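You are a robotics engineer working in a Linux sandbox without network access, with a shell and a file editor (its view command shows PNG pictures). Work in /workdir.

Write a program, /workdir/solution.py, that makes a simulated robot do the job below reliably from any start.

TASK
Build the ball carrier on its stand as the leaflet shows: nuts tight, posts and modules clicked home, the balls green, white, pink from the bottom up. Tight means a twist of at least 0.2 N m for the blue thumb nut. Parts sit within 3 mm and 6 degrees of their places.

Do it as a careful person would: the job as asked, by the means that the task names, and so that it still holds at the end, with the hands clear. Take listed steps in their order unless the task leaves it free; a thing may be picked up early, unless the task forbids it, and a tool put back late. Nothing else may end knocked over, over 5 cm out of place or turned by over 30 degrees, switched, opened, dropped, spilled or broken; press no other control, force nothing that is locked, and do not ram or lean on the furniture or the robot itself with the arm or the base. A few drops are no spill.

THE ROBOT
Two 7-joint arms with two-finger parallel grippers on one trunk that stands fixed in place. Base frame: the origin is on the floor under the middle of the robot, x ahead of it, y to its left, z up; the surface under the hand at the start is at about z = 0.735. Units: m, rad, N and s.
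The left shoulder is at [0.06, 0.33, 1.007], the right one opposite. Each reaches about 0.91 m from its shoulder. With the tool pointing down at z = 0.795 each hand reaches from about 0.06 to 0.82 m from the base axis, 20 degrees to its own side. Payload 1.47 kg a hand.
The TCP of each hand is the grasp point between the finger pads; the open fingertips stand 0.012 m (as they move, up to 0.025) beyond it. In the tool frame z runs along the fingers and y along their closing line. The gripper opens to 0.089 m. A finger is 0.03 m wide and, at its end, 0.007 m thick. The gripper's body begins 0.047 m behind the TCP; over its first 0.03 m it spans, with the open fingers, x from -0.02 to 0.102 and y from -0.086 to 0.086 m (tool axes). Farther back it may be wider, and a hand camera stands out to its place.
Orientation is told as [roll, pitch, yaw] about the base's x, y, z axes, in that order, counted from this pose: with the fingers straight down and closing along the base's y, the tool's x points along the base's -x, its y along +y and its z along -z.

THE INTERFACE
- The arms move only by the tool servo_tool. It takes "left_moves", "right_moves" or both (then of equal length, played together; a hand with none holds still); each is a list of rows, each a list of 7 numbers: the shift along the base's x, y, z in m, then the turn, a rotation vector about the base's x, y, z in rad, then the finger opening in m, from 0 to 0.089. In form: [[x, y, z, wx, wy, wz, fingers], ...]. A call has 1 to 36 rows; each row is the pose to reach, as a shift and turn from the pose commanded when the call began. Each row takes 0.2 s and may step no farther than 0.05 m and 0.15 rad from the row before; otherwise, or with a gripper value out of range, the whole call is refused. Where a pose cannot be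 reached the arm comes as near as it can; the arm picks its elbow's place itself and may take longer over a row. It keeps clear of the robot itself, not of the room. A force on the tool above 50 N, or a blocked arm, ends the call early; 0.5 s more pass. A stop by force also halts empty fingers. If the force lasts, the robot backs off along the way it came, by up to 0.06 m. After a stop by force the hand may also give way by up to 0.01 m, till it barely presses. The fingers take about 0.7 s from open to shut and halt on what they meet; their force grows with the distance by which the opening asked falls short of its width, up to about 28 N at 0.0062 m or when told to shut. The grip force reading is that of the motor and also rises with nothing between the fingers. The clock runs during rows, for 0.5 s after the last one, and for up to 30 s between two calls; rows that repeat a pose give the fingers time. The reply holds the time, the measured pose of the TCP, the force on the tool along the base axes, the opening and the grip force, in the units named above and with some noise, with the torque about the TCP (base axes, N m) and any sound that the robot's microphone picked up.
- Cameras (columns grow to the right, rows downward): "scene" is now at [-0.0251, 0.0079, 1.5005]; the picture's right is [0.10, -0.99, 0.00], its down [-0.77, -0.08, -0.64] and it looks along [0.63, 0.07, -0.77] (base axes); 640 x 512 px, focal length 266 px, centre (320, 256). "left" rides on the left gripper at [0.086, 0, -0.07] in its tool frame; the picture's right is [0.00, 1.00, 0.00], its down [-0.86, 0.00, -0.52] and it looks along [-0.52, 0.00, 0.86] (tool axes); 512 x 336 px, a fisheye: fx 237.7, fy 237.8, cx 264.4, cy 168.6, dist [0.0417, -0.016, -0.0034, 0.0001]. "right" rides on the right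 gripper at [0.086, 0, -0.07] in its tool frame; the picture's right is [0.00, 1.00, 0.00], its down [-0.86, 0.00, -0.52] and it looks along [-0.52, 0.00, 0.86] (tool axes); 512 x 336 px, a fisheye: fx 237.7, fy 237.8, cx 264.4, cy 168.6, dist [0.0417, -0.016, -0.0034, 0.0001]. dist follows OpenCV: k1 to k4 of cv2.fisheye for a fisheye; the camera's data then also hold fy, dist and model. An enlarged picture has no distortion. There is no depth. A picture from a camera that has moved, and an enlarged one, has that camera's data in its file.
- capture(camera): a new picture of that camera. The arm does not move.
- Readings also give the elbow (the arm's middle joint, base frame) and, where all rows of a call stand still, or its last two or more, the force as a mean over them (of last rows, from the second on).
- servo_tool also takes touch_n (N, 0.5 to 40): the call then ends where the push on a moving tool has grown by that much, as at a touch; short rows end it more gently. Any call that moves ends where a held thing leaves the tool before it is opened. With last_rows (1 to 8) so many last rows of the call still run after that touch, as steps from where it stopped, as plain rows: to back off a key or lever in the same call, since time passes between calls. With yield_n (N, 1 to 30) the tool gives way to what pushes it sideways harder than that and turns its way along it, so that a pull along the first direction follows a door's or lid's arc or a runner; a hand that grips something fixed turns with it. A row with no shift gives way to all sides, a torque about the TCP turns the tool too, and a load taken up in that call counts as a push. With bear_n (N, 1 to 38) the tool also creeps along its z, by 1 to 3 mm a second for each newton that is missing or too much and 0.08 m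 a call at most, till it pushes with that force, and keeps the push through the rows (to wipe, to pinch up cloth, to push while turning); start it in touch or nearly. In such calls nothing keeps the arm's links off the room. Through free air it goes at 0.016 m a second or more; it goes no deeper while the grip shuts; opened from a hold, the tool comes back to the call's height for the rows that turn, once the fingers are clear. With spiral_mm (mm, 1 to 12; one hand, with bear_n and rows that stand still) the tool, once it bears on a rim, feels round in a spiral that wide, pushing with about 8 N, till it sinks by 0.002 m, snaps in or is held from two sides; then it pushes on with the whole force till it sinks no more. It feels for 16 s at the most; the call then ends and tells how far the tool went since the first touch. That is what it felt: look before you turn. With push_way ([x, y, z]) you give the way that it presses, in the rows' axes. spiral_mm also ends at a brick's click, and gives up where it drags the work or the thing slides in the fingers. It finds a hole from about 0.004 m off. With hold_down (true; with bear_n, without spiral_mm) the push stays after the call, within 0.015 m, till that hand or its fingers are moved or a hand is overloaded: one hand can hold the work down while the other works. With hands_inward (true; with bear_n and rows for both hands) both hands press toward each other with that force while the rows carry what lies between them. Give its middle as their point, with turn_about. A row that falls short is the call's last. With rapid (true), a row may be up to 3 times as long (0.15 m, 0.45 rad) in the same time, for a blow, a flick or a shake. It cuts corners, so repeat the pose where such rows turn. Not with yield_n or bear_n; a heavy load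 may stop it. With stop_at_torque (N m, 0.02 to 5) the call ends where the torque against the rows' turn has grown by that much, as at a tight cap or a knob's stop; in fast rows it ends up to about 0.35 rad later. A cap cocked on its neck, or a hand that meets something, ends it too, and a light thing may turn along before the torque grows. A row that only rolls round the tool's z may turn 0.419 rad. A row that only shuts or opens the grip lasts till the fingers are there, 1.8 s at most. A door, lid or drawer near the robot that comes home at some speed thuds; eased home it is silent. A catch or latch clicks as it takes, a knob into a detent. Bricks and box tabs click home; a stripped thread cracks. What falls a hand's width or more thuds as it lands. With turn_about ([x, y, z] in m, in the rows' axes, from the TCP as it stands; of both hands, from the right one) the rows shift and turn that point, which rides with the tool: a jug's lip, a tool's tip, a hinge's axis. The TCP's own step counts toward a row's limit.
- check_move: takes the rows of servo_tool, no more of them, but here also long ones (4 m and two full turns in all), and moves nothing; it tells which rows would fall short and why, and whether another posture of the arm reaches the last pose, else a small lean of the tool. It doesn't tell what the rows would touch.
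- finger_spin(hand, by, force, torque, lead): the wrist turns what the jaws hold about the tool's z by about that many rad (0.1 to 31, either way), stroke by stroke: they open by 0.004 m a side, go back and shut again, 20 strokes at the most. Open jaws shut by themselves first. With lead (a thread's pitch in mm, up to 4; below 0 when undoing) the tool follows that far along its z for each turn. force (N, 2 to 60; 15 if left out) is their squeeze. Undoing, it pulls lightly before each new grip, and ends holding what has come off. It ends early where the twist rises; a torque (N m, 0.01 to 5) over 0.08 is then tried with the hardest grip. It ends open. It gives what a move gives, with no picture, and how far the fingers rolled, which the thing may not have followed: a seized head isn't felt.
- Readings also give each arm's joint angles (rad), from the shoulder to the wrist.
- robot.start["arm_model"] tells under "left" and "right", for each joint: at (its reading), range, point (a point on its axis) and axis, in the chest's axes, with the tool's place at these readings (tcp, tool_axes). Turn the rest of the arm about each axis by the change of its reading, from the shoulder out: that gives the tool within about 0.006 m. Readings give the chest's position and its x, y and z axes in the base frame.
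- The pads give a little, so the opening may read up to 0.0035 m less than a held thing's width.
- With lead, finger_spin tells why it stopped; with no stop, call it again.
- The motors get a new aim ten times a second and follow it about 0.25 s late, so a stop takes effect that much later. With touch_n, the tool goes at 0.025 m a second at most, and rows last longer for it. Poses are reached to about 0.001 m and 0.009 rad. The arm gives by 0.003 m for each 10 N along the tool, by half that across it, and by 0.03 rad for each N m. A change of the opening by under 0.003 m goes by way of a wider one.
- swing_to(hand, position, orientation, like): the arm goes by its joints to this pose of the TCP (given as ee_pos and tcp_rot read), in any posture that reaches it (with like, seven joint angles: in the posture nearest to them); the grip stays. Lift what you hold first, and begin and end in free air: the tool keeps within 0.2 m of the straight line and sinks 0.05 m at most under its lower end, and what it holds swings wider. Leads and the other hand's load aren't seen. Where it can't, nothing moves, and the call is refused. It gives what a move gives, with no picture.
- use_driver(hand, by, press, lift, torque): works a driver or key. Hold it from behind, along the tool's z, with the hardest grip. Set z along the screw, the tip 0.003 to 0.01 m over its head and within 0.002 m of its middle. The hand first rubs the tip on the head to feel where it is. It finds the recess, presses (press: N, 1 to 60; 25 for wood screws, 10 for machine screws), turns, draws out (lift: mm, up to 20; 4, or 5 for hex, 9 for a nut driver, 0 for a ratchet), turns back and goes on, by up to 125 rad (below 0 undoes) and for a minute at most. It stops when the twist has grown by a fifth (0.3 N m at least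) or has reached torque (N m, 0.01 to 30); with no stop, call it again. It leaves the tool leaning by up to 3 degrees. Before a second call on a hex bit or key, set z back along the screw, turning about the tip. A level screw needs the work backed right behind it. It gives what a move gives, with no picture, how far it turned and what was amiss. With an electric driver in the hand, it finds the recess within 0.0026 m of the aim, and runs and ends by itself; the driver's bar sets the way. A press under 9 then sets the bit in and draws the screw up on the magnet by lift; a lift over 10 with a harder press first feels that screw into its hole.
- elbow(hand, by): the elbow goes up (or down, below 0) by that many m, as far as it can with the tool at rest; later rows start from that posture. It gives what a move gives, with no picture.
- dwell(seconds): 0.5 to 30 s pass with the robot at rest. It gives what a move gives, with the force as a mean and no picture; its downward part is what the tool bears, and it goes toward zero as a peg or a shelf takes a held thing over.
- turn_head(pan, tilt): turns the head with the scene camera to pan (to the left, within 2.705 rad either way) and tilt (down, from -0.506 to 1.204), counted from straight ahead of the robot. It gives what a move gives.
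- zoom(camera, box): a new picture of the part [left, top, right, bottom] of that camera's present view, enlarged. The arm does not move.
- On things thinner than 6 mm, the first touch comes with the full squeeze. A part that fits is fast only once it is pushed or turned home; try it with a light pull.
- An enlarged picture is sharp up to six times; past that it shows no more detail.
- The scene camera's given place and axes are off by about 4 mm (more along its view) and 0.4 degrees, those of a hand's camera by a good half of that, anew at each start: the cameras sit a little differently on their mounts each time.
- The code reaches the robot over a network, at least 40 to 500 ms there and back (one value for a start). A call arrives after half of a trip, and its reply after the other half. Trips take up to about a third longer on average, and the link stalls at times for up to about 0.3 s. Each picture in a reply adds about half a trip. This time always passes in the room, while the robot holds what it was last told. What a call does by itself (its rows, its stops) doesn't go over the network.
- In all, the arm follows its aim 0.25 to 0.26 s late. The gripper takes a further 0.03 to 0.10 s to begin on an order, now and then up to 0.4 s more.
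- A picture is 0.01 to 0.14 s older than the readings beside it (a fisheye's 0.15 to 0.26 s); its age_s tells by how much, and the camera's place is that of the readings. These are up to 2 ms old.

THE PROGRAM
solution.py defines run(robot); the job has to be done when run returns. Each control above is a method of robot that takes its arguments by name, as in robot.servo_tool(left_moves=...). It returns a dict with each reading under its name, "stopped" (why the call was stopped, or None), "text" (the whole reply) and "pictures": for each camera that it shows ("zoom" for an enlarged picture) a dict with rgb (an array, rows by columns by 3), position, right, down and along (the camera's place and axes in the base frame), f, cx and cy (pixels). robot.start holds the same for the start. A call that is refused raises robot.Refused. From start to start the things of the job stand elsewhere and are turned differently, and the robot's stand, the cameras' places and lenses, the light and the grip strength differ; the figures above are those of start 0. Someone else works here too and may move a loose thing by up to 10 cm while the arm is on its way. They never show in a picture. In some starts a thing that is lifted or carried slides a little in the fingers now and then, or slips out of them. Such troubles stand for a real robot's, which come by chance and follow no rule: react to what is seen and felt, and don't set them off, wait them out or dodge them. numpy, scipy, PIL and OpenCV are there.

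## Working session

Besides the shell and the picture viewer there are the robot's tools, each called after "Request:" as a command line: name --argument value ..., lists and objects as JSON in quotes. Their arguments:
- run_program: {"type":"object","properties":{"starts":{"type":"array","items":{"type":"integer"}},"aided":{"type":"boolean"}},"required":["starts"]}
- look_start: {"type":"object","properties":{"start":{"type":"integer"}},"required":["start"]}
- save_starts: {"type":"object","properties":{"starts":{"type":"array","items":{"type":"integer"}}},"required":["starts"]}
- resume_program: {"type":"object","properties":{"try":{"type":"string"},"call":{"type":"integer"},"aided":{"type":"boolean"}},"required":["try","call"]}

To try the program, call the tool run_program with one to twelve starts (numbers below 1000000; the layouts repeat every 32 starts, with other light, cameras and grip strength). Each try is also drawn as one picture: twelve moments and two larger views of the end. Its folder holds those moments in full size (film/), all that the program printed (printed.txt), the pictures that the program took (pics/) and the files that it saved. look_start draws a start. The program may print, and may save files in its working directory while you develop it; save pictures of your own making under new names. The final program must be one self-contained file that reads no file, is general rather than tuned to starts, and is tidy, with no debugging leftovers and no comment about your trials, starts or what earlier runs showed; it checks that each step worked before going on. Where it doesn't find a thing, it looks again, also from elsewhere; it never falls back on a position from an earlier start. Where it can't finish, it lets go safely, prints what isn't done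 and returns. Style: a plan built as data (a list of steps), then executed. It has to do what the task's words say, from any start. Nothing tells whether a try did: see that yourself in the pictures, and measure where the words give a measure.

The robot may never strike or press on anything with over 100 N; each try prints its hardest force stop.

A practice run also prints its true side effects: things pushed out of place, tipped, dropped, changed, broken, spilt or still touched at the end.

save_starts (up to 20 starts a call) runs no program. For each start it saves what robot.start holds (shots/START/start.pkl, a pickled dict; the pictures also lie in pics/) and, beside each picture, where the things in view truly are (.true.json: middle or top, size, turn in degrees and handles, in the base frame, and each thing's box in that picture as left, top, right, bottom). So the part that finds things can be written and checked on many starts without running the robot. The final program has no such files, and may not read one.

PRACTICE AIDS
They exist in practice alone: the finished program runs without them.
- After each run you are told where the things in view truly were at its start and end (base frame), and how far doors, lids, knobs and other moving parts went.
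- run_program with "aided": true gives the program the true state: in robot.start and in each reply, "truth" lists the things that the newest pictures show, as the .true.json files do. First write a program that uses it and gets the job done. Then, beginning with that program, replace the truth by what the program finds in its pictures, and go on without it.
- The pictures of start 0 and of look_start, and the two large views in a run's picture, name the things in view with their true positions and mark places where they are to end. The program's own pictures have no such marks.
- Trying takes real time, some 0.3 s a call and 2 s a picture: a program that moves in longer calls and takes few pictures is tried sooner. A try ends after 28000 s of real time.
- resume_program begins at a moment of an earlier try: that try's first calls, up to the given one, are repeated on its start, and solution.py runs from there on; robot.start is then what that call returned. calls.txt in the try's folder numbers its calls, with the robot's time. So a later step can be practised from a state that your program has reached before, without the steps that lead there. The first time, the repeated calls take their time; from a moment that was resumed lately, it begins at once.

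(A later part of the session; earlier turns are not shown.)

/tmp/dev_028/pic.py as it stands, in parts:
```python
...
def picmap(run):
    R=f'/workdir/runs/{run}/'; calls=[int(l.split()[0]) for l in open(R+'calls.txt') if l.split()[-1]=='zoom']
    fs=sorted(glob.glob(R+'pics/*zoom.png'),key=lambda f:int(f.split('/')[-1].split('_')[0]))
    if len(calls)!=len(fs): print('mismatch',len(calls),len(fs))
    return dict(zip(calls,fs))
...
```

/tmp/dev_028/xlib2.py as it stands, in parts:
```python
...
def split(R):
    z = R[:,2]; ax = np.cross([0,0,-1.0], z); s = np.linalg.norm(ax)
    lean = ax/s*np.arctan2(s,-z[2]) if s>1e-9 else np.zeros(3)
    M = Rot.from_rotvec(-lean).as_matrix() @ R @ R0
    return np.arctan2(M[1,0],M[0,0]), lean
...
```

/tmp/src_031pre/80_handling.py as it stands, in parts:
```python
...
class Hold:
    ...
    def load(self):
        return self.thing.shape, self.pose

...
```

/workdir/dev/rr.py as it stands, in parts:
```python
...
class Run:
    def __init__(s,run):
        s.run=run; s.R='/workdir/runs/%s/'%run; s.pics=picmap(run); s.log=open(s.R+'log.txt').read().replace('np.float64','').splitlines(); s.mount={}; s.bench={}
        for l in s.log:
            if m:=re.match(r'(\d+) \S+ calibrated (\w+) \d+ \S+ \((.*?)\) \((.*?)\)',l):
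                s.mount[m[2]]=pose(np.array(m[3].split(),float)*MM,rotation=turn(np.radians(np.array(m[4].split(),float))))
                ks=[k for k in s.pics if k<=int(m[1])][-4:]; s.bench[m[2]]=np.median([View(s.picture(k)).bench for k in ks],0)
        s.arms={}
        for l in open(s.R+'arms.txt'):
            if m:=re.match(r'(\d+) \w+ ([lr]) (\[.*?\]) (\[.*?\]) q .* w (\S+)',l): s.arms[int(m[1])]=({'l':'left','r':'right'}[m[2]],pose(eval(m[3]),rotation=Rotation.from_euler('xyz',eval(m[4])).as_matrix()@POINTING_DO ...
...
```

```bash
cd /workdir; grep -E "MOVE|DRAG|DROP|TROUBLE|found|ODD|moved|dragged|lowered" runs/031_start112/log.txt | sed 's/np.float64//g' | cut -c1-165 | head -14; echo; sed -n '/^799 /,/^845 /p' runs/031_start100/log.txt | sed 's/np.float64//g' | cut -c1-200; cat dev/pic.py; cat runs/031_start100/printed.txt | tail -3
```

```text
40 t92 MOVE wheelset left 0 0.00 [584.0 366.1 0.3 y163.4] to [392.2 -49.7 0.3 y0.0] (0, 90, 0, 0, (0.0), (5.5))
52 t124 lowered -1.03 [392.4 -49.6 -0.7 y-0.1 t-0.0,0.0] (0.20 0.00 -0.30) (0.03 0.04 0.00)
58 t133 MOVE deck left 0 0.40 [478.9 7.1 0.0 y-91.5] to [472.2 630.3 -0.0 y90.0] (1, 0, 0, 0, (0.0), (5.0))
70 t169 lowered 25.91 [471.5 630.6 25.9 y90.0 t0.1,0.2] (0.60 -0.60 0.80) (0.02 -0.02 0.06)
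84 t197 found deck [451.2 637.4 4.7 y106.9 t2.4,-7.7] True
84 t197 MOVE deck left 0 1.17 [451.2 637.4 4.7 y106.9 t2.4,-7.7] to [472.2 630.3 -0.0 y90.0] (2, 0, 0, 0, (0.0), (5.0))
95 t245 lowered 25.85 [472.8 630.4 25.8 y90.0 t0.2,-0.2] (0.20 1.10 0.10) (0.05 -0.03 0.00)
116 t319 found deck [461.5 633.5 5.9 y95.7 t1.8,-8.2] True
116 t319 MOVE deck left -1 0.51 [461.5 633.5 5.9 y95.7 t1.8,-8.2] to [472.2 630.3 -0.0 y90.0] (0, 0, 0, 0, (0.0), (5.0))
127 t367 lowered 26.29 [472.9 631.1 26.3 y89.9 t0.1,-0.1] (-0.50 -1.30 1.00) (0.08 -0.06 0.00)
147 t443 found deck [472.8 633.9 6.1 y98.1 t2.2,-8.6] True
147 t443 MOVE deck left -1 0.55 [472.8 633.9 6.1 y98.1 t2.2,-8.6] to [472.2 630.3 -0.0 y90.0] (0, 0, 0, 0, (0.0), (5.0))
159 t495 lowered 20.08 [473.1 630.4 20.1 y89.9 t0.3,-0.1] (-0.30 0.20 0.90) (0.06 -0.07 0.00)
182 t579 found deck [471.3 631.9 6.2 y94.2 t1.6,-8.3] True

799 t2129 MOVE white ball right 28 4.53 [868.1 -124.9 -0.0 y-0.0] to [464.9 70.7 0.0 y0.0] (0,)
802 t2142 inspect white ball 0 [868.1 -124.9 -0.0 y-0.0] [868.1 -124.9 -0.0 y-0.0]
802 t2142 TROUBLE the white ball is not where it was 
815 t2166 examine white ball (215.23 516.82 750.00) 3 0.00 None exam011
825 t2192 examine white ball (868.14 -124.86 750.00) 3 0.28 [857.0 -68.7 55.1 y-0.4 t10.3,-2.6] exam012
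843 t2228 TROUBLE the white ball is nowhere to be seen 
857 t2252 examine white ball (262.29 460.94 750.00) 3 0.00 None exam013
867 t2281 examine white ball (868.14 -124.86 750.00) 3 0.26 [857.9 -65.1 51.5 y-0.2 t7.4,-1.8] exam014
885 t2317 TROUBLE the white ball is nowhere to be seen 
899 t2341 examine white ball (185.82 537.41 750.00) 3 0.00 None exam015
905 t2356 examine white ball (265.23 455.06 750.00) 3 0.00 None exam016
915 t2382 examine white ball (868.14 -124.86 750.00) 3 0.27 [915.8 -36.9 32.2 y0.0 t-6.4,0.5] exam017
933 t2417 TROUBLE the white ball is nowhere to be seen 
947 t2440 examine white ball (250.53 478.59 750.00) 3 0.00 None exam018
954 t2454 examine white ball (185.82 534.47 750.00) 3 0.00 None exam019
964 t2480 examine white ball (868.14 -124.86 750.00) 3 0.00 None exam020
982 t2516 TROUBLE the white ball is nowhere to be seen 
996 t2536 examine white ball (185.82 531.53 750.00) 3 0.00 None exam021
1006 t2564 examine white ball (868.14 -124.86 750.00) 3 0.23 [987.4 -154.4 4.7 y-1.2 t-4.6,21.7] exam022
1024 t2599 TROUBLE the white ball is nowhere to be seen 
1038 t2618 examine white ball (185.82 534.47 750.00) 3 0.00 None exam023
1048 t2645 examine white ball (868.14 -124.86 750.00) 3 0.00 None exam024
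1066 t2681 TROUBLE the white ball is nowhere to be seen 
1080 t2701 examine white ball (185.82 534.47 750.00) 3 0.00 None exam025
1087 t2718 examine white ball (238.76 490.35 750.00) 3 0.00 None exam026
1097 t2746 examine white ball (868.14 -124.86 750.00) 3 0.00 None exam027
1115 t2781 TROUBLE the white ball is nowhere to be seen 
1129 t2801 examine white ball (218.17 513.88 750.00) 3 0.00 None exam028
1139 t2824 examine white ball (271.11 -450.85 750.00) 3 0.00 None exam029
1146 t2845 examine white ball (868.14 -124.86 750.00) 3 0.27 [854.6 -70.0 55.8 y-0.3 t11.0,-2.4] exam030
1164 t2881 TROUBLE the white ball is nowhere to be seen 
1166 t2884 === STEP 18 pink ball real 3148
1170 t2887 MOVE pink ball left 0 0.00 [484.9 -49.3 0.0 y0.0] to None (0,)
1173 t2894 inspect pink ball 0.95 [486.4 -50.4 0.0 y-0.0] [484.9 -49.3 0.0 y0.0]
1176 t2899 closed 51.50 52.00 (28.10) (0.49 0.14 -0.05) elbow (6.38 9.23 0.31)
1179 t2914 sight deck 0.84 [623.1 159.4 46.0 y-90.4] [623.6 160.1 46.0 y-90.3]
1181 t2917 above [622.8 179.6 220.2 y-90.4 t0.1,0.2] [623.3 179.4 160.0 y-90.4]
1182 t2920 lowered 44.52 [623.0 179.7 204.5 y-90.4 t0.1,0.2] (-0.20 0.00 -0.30) (0.04 -0.03 -0.02)
1182 t2920 seated [623.0 179.7 204.5 y-90.4 t0.1,0.2] [623.3 179.4 160.0 y-90.4]
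1183 t2921    > servo_tool heard: thud heard: thud
1185 t2923 verify 0.4718757 [623.3 179.4 160.0 y-90.4] [623.3 179.4 160.0 y-90.4]
1185 t2923 === STEP 19 cross real 3180
1189 t2927 MOVE cross left 0 0.00 [438.3 484.8 -0.0 y50.5] to None (0, 30, 0, 0, (0.0), (8.0))
1192 t2933 inspect cross 0.63 [438.3 483.9 -0.0 y50.7] [438.3 484.8 -0.0 y50.5]
1195 t2938 closed 17.70 17.70 (28.00) (0.38 0.29 -0.03) elbow (0.12 -2.74 0.31)
1198 t2951 review [622.3 179.4 245.2 y-90.4 t-0.1,0.1] kept 0.73 [622.1 178.3 245.2 y-90.5 t-0.1,0.2] slid 0.78 [622.0 178.3 245.2 y-90.3 t-0.6,0.6] 17.70
1199 t2951 sight deck 0.83 [623.5 158.9 46.0 y-90.4] [623.1 159.4 46.0 y-90.4]
1201 t2954 above [623.6 179.4 235.8 y-90.5 t-0.1,0.2] [623.6 178.9 218.0 y-90.4]
1202 t2957 lowered 4.83 [623.7 179.1 222.8 y-90.5 t-0.1,0.2] (1.20 -0.30 -0.60) (0.00 0.03 0.04)
1202 t2957 seated [623.7 179.1 222.8 y-90.5 t-0.1,0.2] [623.6 178.9 218.0 y-90.4]
1205 t2960 verify 0.83 [623.6 179.1 218.2 y-89.9 t-0.5,-0.4] [623.6 178.9 218.0 y-90.4]
# pic.py run cols scale call...  -> /tmp/m.png
import sys,glob,cv2,numpy as np
def picmap(run):
    R=f'/workdir/runs/{run}/'; calls=[int(l.split()[0]) for l in open(R+'calls.txt') if l.split()[-1]=='zoom']
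    fs=sorted(glob.glob(R+'pics/*zoom.png'),key=lambda f:int(f.split('/')[-1].split('_')[0]))
    if len(calls)!=len(fs): print('mismatch',len(calls),len(fs))
    return dict(zip(calls,fs))
if __name__=='__main__':
    cols,sc=int(sys.argv[2]),float(sys.argv[3]); ims=[]; run=sys.argv[1]
    for c in sys.argv[4:]:
        if ':' in c: run,c=c.split(':')
        i=cv2.imread(picmap(run)[int(c)]); i=(255*(i/255.)**0.8).astype(np.uint8)
        i=cv2.resize(i,None,fx=sc,fy=sc,interpolation=cv2.INTER_AREA if sc<1 else cv2.INTER_CUBIC); cv2.putText(i,c,(3,14),0,0.5,(0,255,255),1); ims.append(i)
    H=max(i.shape[0] for i in ims); W=max(i.shape[1] for i in ims); M=np.zeros((-(-len(ims)//cols)*H,cols*W,3),np.uint8)
    for k,i in enumerate(ims): M[k//cols*H:k//cols*H+i.shape[0],k%cols*W:k%cols*W+i.shape[1]]=i
    cv2.imwrite('/tmp/m.png',M)
test drop nut; test drop post; skipped 17 the white ball is nowhere to be seen
all done
calls 1210 real 3220 clicks 8 unheard 0
```

View /workdir/runs/031_start112/film.png

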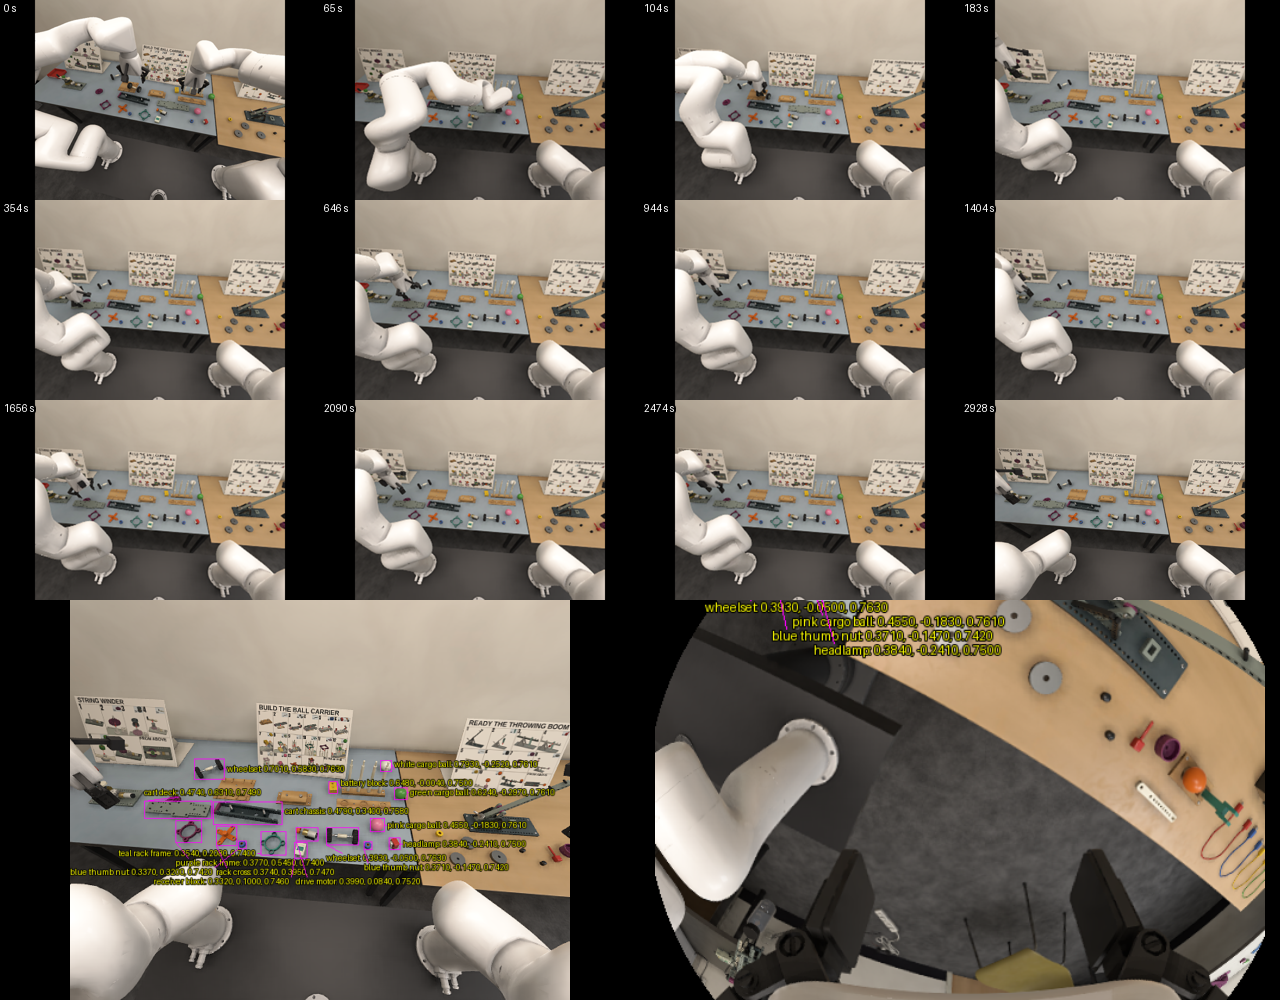

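```bash
cd /workdir; grep -n "zoom" runs/031_start112/calls.txt | head -40 | awk '{printf "%s ", $1}'; echo; python - <<'E'
import pickle
w=pickle.load(open('runs/031_start112/world00.pkl','rb'))
for n,f,s in w: print(n,(f[:3,3]*1000).round(),s)
E
python dev/pic.py 031_start112 2 0.9 5 6 80 84
```

```text
7:7 8:8 11:11 13:13 15:15 17:17 22:22 24:24 26:26 28:28 30:30 32:32 34:34 36:36 39:39 40:40 43:43 49:49 57:57 58:58 61:61 67:67 75:75 76:76 79:79 82:82 84:84 86:86 92:92 100:100 101:101 104:104 106:106 108:108 111:111 114:114 116:116 118:118 124:124 132:132 
stand [572. 160. 735.] fixed
leaflet [719. 148. 735.] fixed
leaflet [719. 955. 735.] fixed
post holder [ 633. -140.  735.] fixed
ball tray [ 562. -139.  735.] fixed
wheel tray [607. 435. 735.] fixed
post [ 632. -209.  750.] loose
post [ 633. -163.  750.] loose
post [ 633. -117.  750.] loose
post [633. -71. 750.] loose
chassis [478. 334. 735.] loose
wheelset [700. 583. 735.] loose
wheelset [584. 366. 735.] loose
deck [479.   7. 735.] loose
nut [337. 321. 735.] loose
nut [ 370. -146.  735.] loose
motor [394.  71. 735.] loose
battery [646.  -4. 735.] loose
receiver [331. 100. 735.] loose
teal frame [353. 209. 735.] loose
purple frame [376. 546. 735.] loose
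green ball [ 623. -298.  735.] loose
pink ball [ 453. -183.  735.] loose
cross [373. 395. 735.] loose
white ball [ 792. -253.  735.] loose
headlamp [ 384. -245.  735.] looseTraceback (most recent call last):
  File "/workdir/dev/pic.py", line 12, in <module>
    i=cv2.imread(picmap(run)[int(c)]); i=(255*(i/255.)**0.8).astype(np.uint8)
                 ~~~~~~~~~~~^^^^^^^^
KeyError: 5
```

```bash
cd /workdir; python dev/pic.py 031_start112 2 0.9 57 58 79 82 84 86; python -c "
import cv2; print(cv2.imread('/tmp/m.png').shape)"
```

```text
(1383, 1152, 3)
```

View /tmp/m.png

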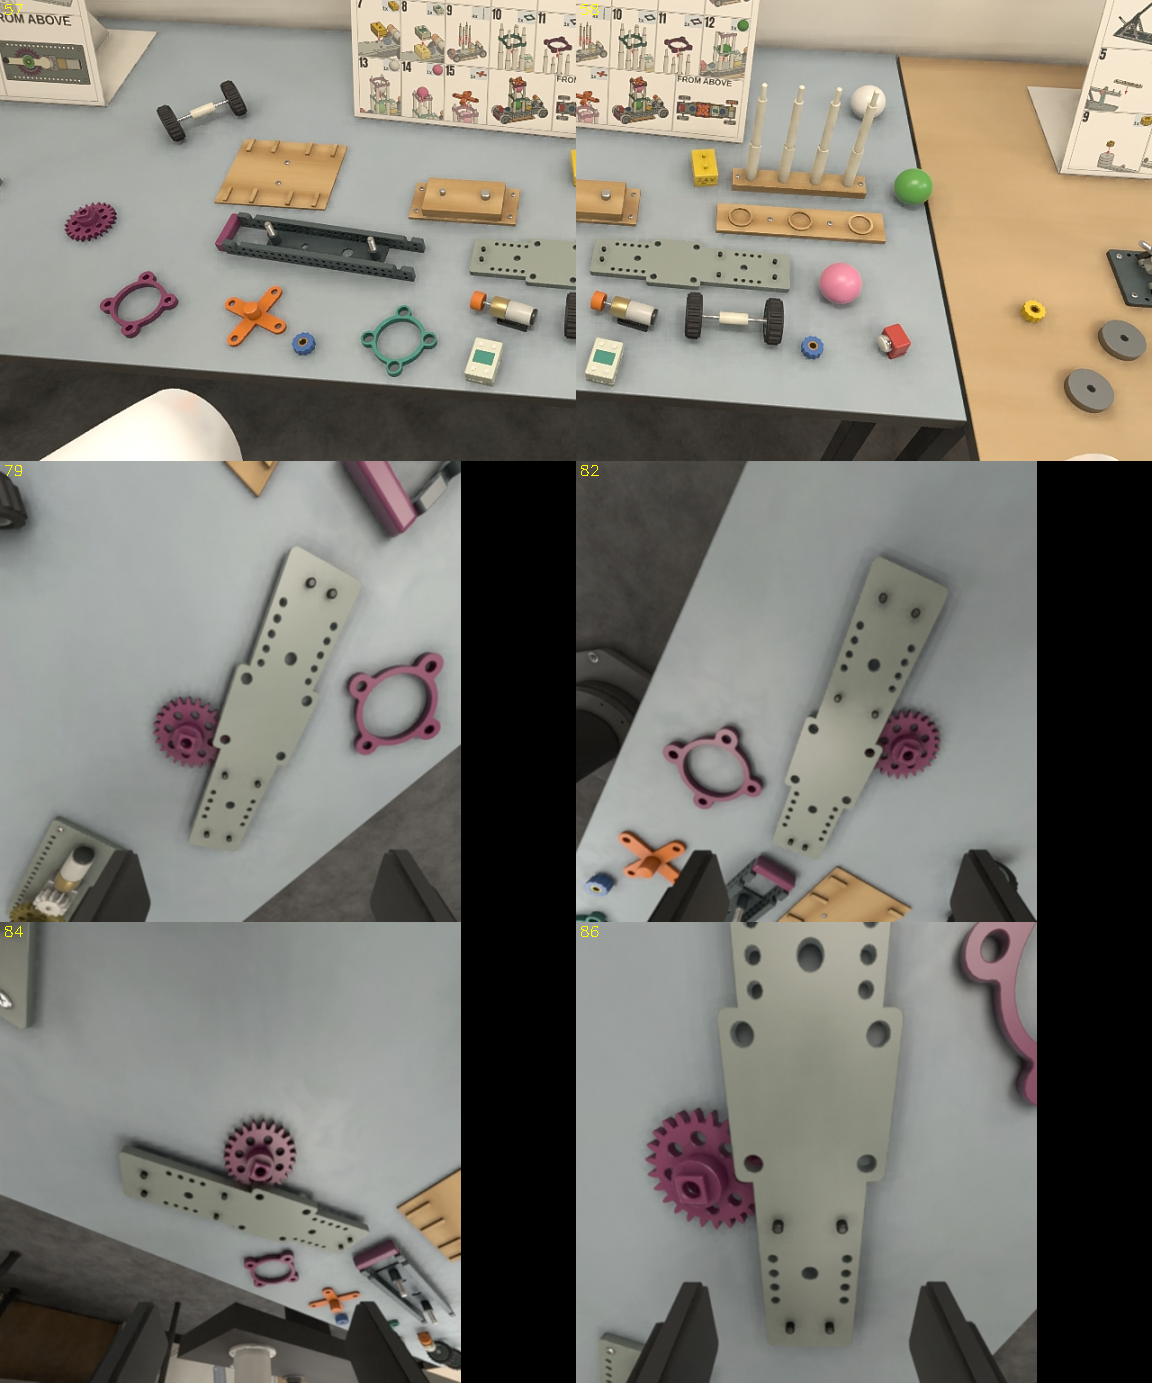

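```bash
cd /workdir; python - <<'E'
import sys; sys.path.insert(0,'dev')
import re
from pic import picmap
calls=[l.split() for l in open('runs/031_start100/calls.txt')]
print(calls[0],calls[6])
pm=picmap('031_start100')
import json
ov=[]
for c,f in pm.items():
    j=json.load(open(f.replace('.png','.json')))
    if j['position'][2]>1.4: ov.append(c)
print(ov[1::2])
E
```

```text
['1', '1.1', 's', 'servo_tool'] ['7', '12.0', 's', 'zoom']
[8, 40, 58, 76, 97, 110, 137, 156, 181, 208, 221, 261, 281, 301, 321, 337, 355, 374, 387, 421, 457, 485, 629, 649, 662, 678, 707, 727, 753, 780, 798, 807, 848, 890, 938, 987, 1029, 1071, 1120, 1169, 1188, 1209]
```

```bash
cd /workdir; python dev/pic.py 031_start100 3 0.62 374 387 421 457 485 629 780 798 807
```

```text
(no output)
```

View /tmp/m.png

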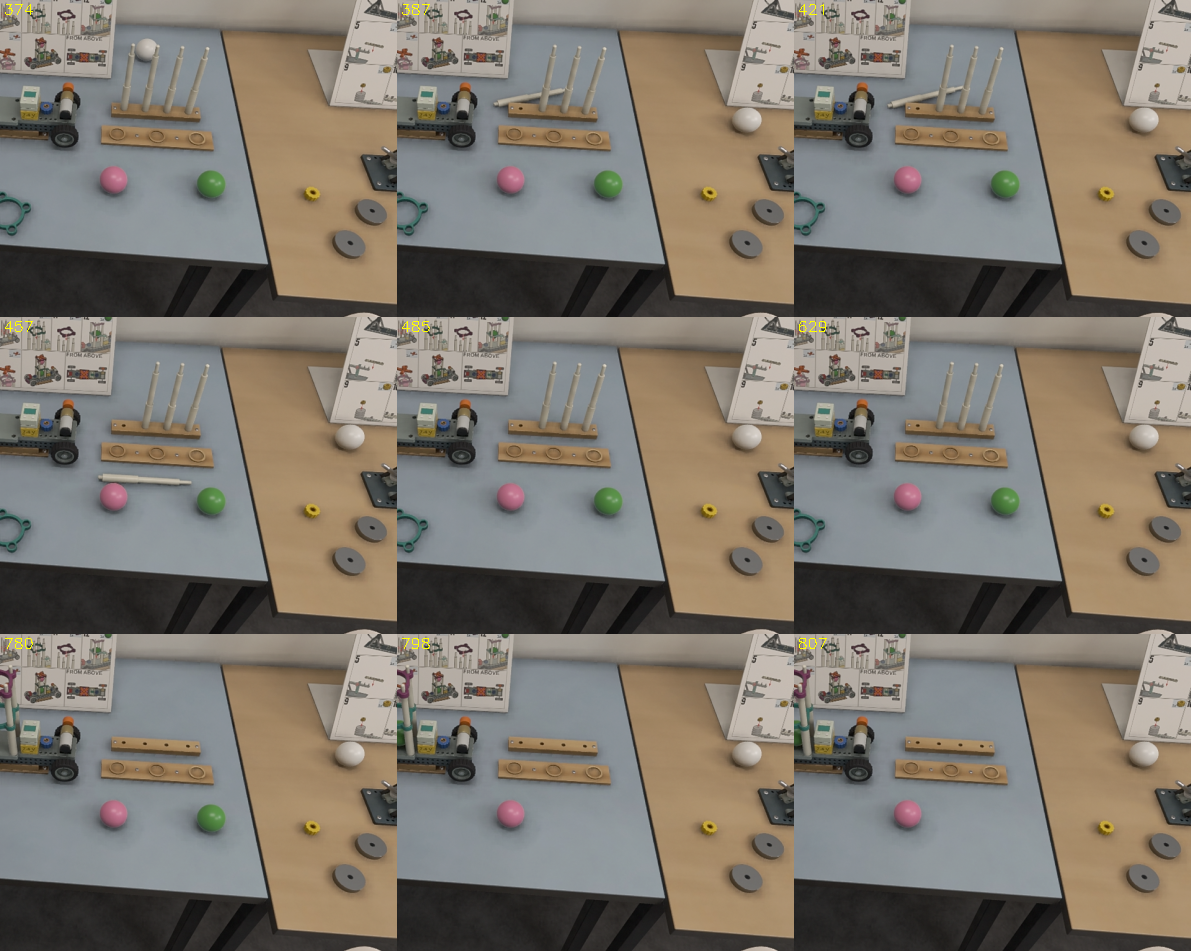

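```bash
cd /workdir; sed -n '/^676 /,/^703 /p' runs/031_start96/log.txt | cut -c1-150 | head; sed -n '/^485 /,/^611 /p' runs/031_start100/log.txt | grep -E "review|sight|lowered|pressed|closed|inspect|heard" | sed 's/np.float64//g' | cut -c1-175 | head -32; awk '$4=="zoom" && $1>676 && $1<703 {printf "%s ",$1}' runs/031_start96/calls.txt
```

```text
676 t2030    > servo_tool heard: thud heard: thud
676 t2030 TROUBLE test drop 
689 t2052 examine teal frame (603.36 187.31 750.00) 3 0.86 [581.1 154.0 63.8 y85.5 t11.4,143.6] exam013
697 t2101 examine teal frame (584.02 153.75 794.76) 3 0.86 [586.9 153.6 55.8 y-4.5 t-2.4,-36.3] exam014
697 t2101 found teal frame [586.9 153.6 55.8 y-4.5 t-2.4,-36.3] True
697 t2101 TROUBLE no hand can bring the teal frame 
703 t2138 TROUBLE no hand can bring the teal frame 
488 t1518 inspect post 0.90 [685.3 -117.3 13.1 y90.0 t0.4,0.9] [684.7 -117.1 15.0 y90.0]
491 t1524 closed 12.00 12.00 (27.40) (-1.85 -0.69 1.25) elbow (21.48 23.32 -8.63)
495 t1544 review [652.3 153.9 79.2 y-89.4] kept 0.67 [654.4 154.5 78.6 y-89.7 t-0.1,-0.1] slid 0.70 [654.7 155.1 80.1 y-89.4 t-0.7,0.2] 12.00
496 t1544 sight deck 0.88 [624.1 158.9 46.0 y-90.3] [624.9 160.4 46.0 y-89.6]
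499 t1550 lowered 5.15 [650.2 152.8 61.1 y-90.2 t-0.0,-0.2] (-0.40 -0.20 0.80) (0.02 -0.01 -0.01)
500 t1552 lowered 5.05 [650.5 152.5 61.0 y-90.1 t-0.1,-0.1] (-0.90 0.00 1.50) (0.05 -0.01 0.02)
501 t1555 lowered 4.74 [650.6 154.1 60.7 y-90.2 t0.4,-0.3] (1.50 0.00 1.00) (0.11 -0.01 -0.01)
505 t1557 review [649.5 152.5 79.3 y-90.2 t-0.1,0.1] kept 0.74 [648.8 151.4 79.9 y-90.4 t-0.3,0.1] slid 0.80 [648.9 151.5 80.4 y-90.2 t-1.5,0.7] 12.00
506 t1557 sight deck 0.91 [623.7 158.8 46.0 y-90.5] [624.1 158.9 46.0 y-90.3]
509 t1563 lowered 5.36 [649.7 152.7 61.3 y-90.3 t-0.1,0.0] (-0.10 0.20 0.30) (0.07 0.04 0.01)
510 t1565 lowered 5.35 [650.1 153.0 61.3 y-90.4 t0.0,0.0] (-1.70 1.10 2.10) (0.03 -0.01 0.00)
511 t1567 lowered 5.14 [650.9 153.6 61.1 y-90.3 t0.3,-0.2] (0.10 -0.70 1.10) (0.09 -0.02 0.00)
515 t1570 review [650.1 152.4 78.5 y-90.3 t0.2,-0.1] kept 0.63 [649.4 151.4 79.0 y-90.0 t0.2,0.1] slid 0.69 [649.3 151.3 79.2 y-90.3 t-1.7,1.1] 12.00
516 t1570 sight deck 0.85 [623.7 159.0 46.0 y-90.5] [623.7 158.8 46.0 y-90.5]
519 t1575 lowered 5.71 [649.6 153.4 61.7 y-90.6 t0.2,0.1] (-0.80 0.30 0.00) (0.02 -0.02 0.01)
520 t1577 lowered 5.60 [649.8 153.6 61.6 y-90.6 t0.3,0.1] (0.20 0.20 0.80) (0.07 0.00 0.04)
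521 t1580 lowered 5.28 [651.7 154.8 61.3 y-90.6 t0.6,-0.1] (-0.70 -0.70 1.50) (0.25 0.07 -0.01)
525 t1582 review [649.9 151.9 78.9 y-90.6 t0.1,-0.1] kept 0.66 [648.9 149.9 79.7 y-90.7] slid 0.70 [648.6 149.4 79.2 y-90.6 t-2.6,1.4] 12.00
526 t1582 sight deck 0.91 [623.7 158.7 46.0 y-90.5] [623.7 159.0 46.0 y-90.5]
529 t1588 lowered 8.75 [649.3 151.7 64.7 y-90.7 t-0.1,-0.1] (0.00 -0.60 0.90) (-0.01 -0.03 -0.01)
530 t1596 pressed [651.3 153.0 61.4 y-90.0 t1.4,0.4] (-0.10 0.90 0.20)
531 t1598 lowered 5.23 [651.9 153.4 61.2 y-90.0 t1.5,0.3] (-1.00 -1.00 1.10) (0.06 0.08 -0.01)
532 t1600 lowered 4.81 [652.9 154.7 60.8 y-90.0 t1.8,0.3] (-0.70 0.00 1.50) (0.16 0.08 0.00)
536 t1603 review [649.8 153.0 78.3 y-90.5 t-0.1,0.2] kept 0.60 [648.6 151.4 79.1 y-90.3 t-0.2,0.3] slid 0.69 [648.3 150.7 78.3 y-90.4 t-3.7,2.2] 12.00
537 t1603 sight deck 0.85 [624.4 158.6 46.0 y-90.6] [623.7 158.7 46.0 y-90.5]
540 t1608 lowered 5.86 [651.3 153.3 61.8 y-90.7 t-0.1,0.2] (0.90 0.00 0.60) (0.07 0.04 -0.02)
541 t1610 lowered 5.86 [651.5 153.4 61.8 y-90.7 t-0.1,0.2] (-0.20 0.30 2.60) (0.08 0.03 0.01)
542 t1613 lowered 5.62 [651.7 154.0 61.6 y-90.9 t0.2,0.1] (-1.00 0.80 1.80) (0.19 0.02 -0.01)
546 t1615 review [650.8 151.9 79.9 y-90.8 t-0.2,0.1] kept 0.62 [651.0 151.3 80.0 y-90.8 t-0.3,0.2] slid 0.70 [650.4 150.4 78.9 y-90.7 t-4.2,2.3] 12.00
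547 t1615 sight deck 0.82 [624.5 158.5 46.0 y-90.5] [624.4 158.6 46.0 y-90.6]
550 t1620 lowered 9.83 [652.6 152.4 65.8 y-90.8 t-0.2,0.1] (0.70 0.60 1.30) (-0.02 0.01 0.00)
551 t1637 pressed [653.0 159.5 59.5 y-90.3 t-0.4,1.3] (0.60 1.30 2.50)
681 682 685 687 689 692 694 697 702 
```

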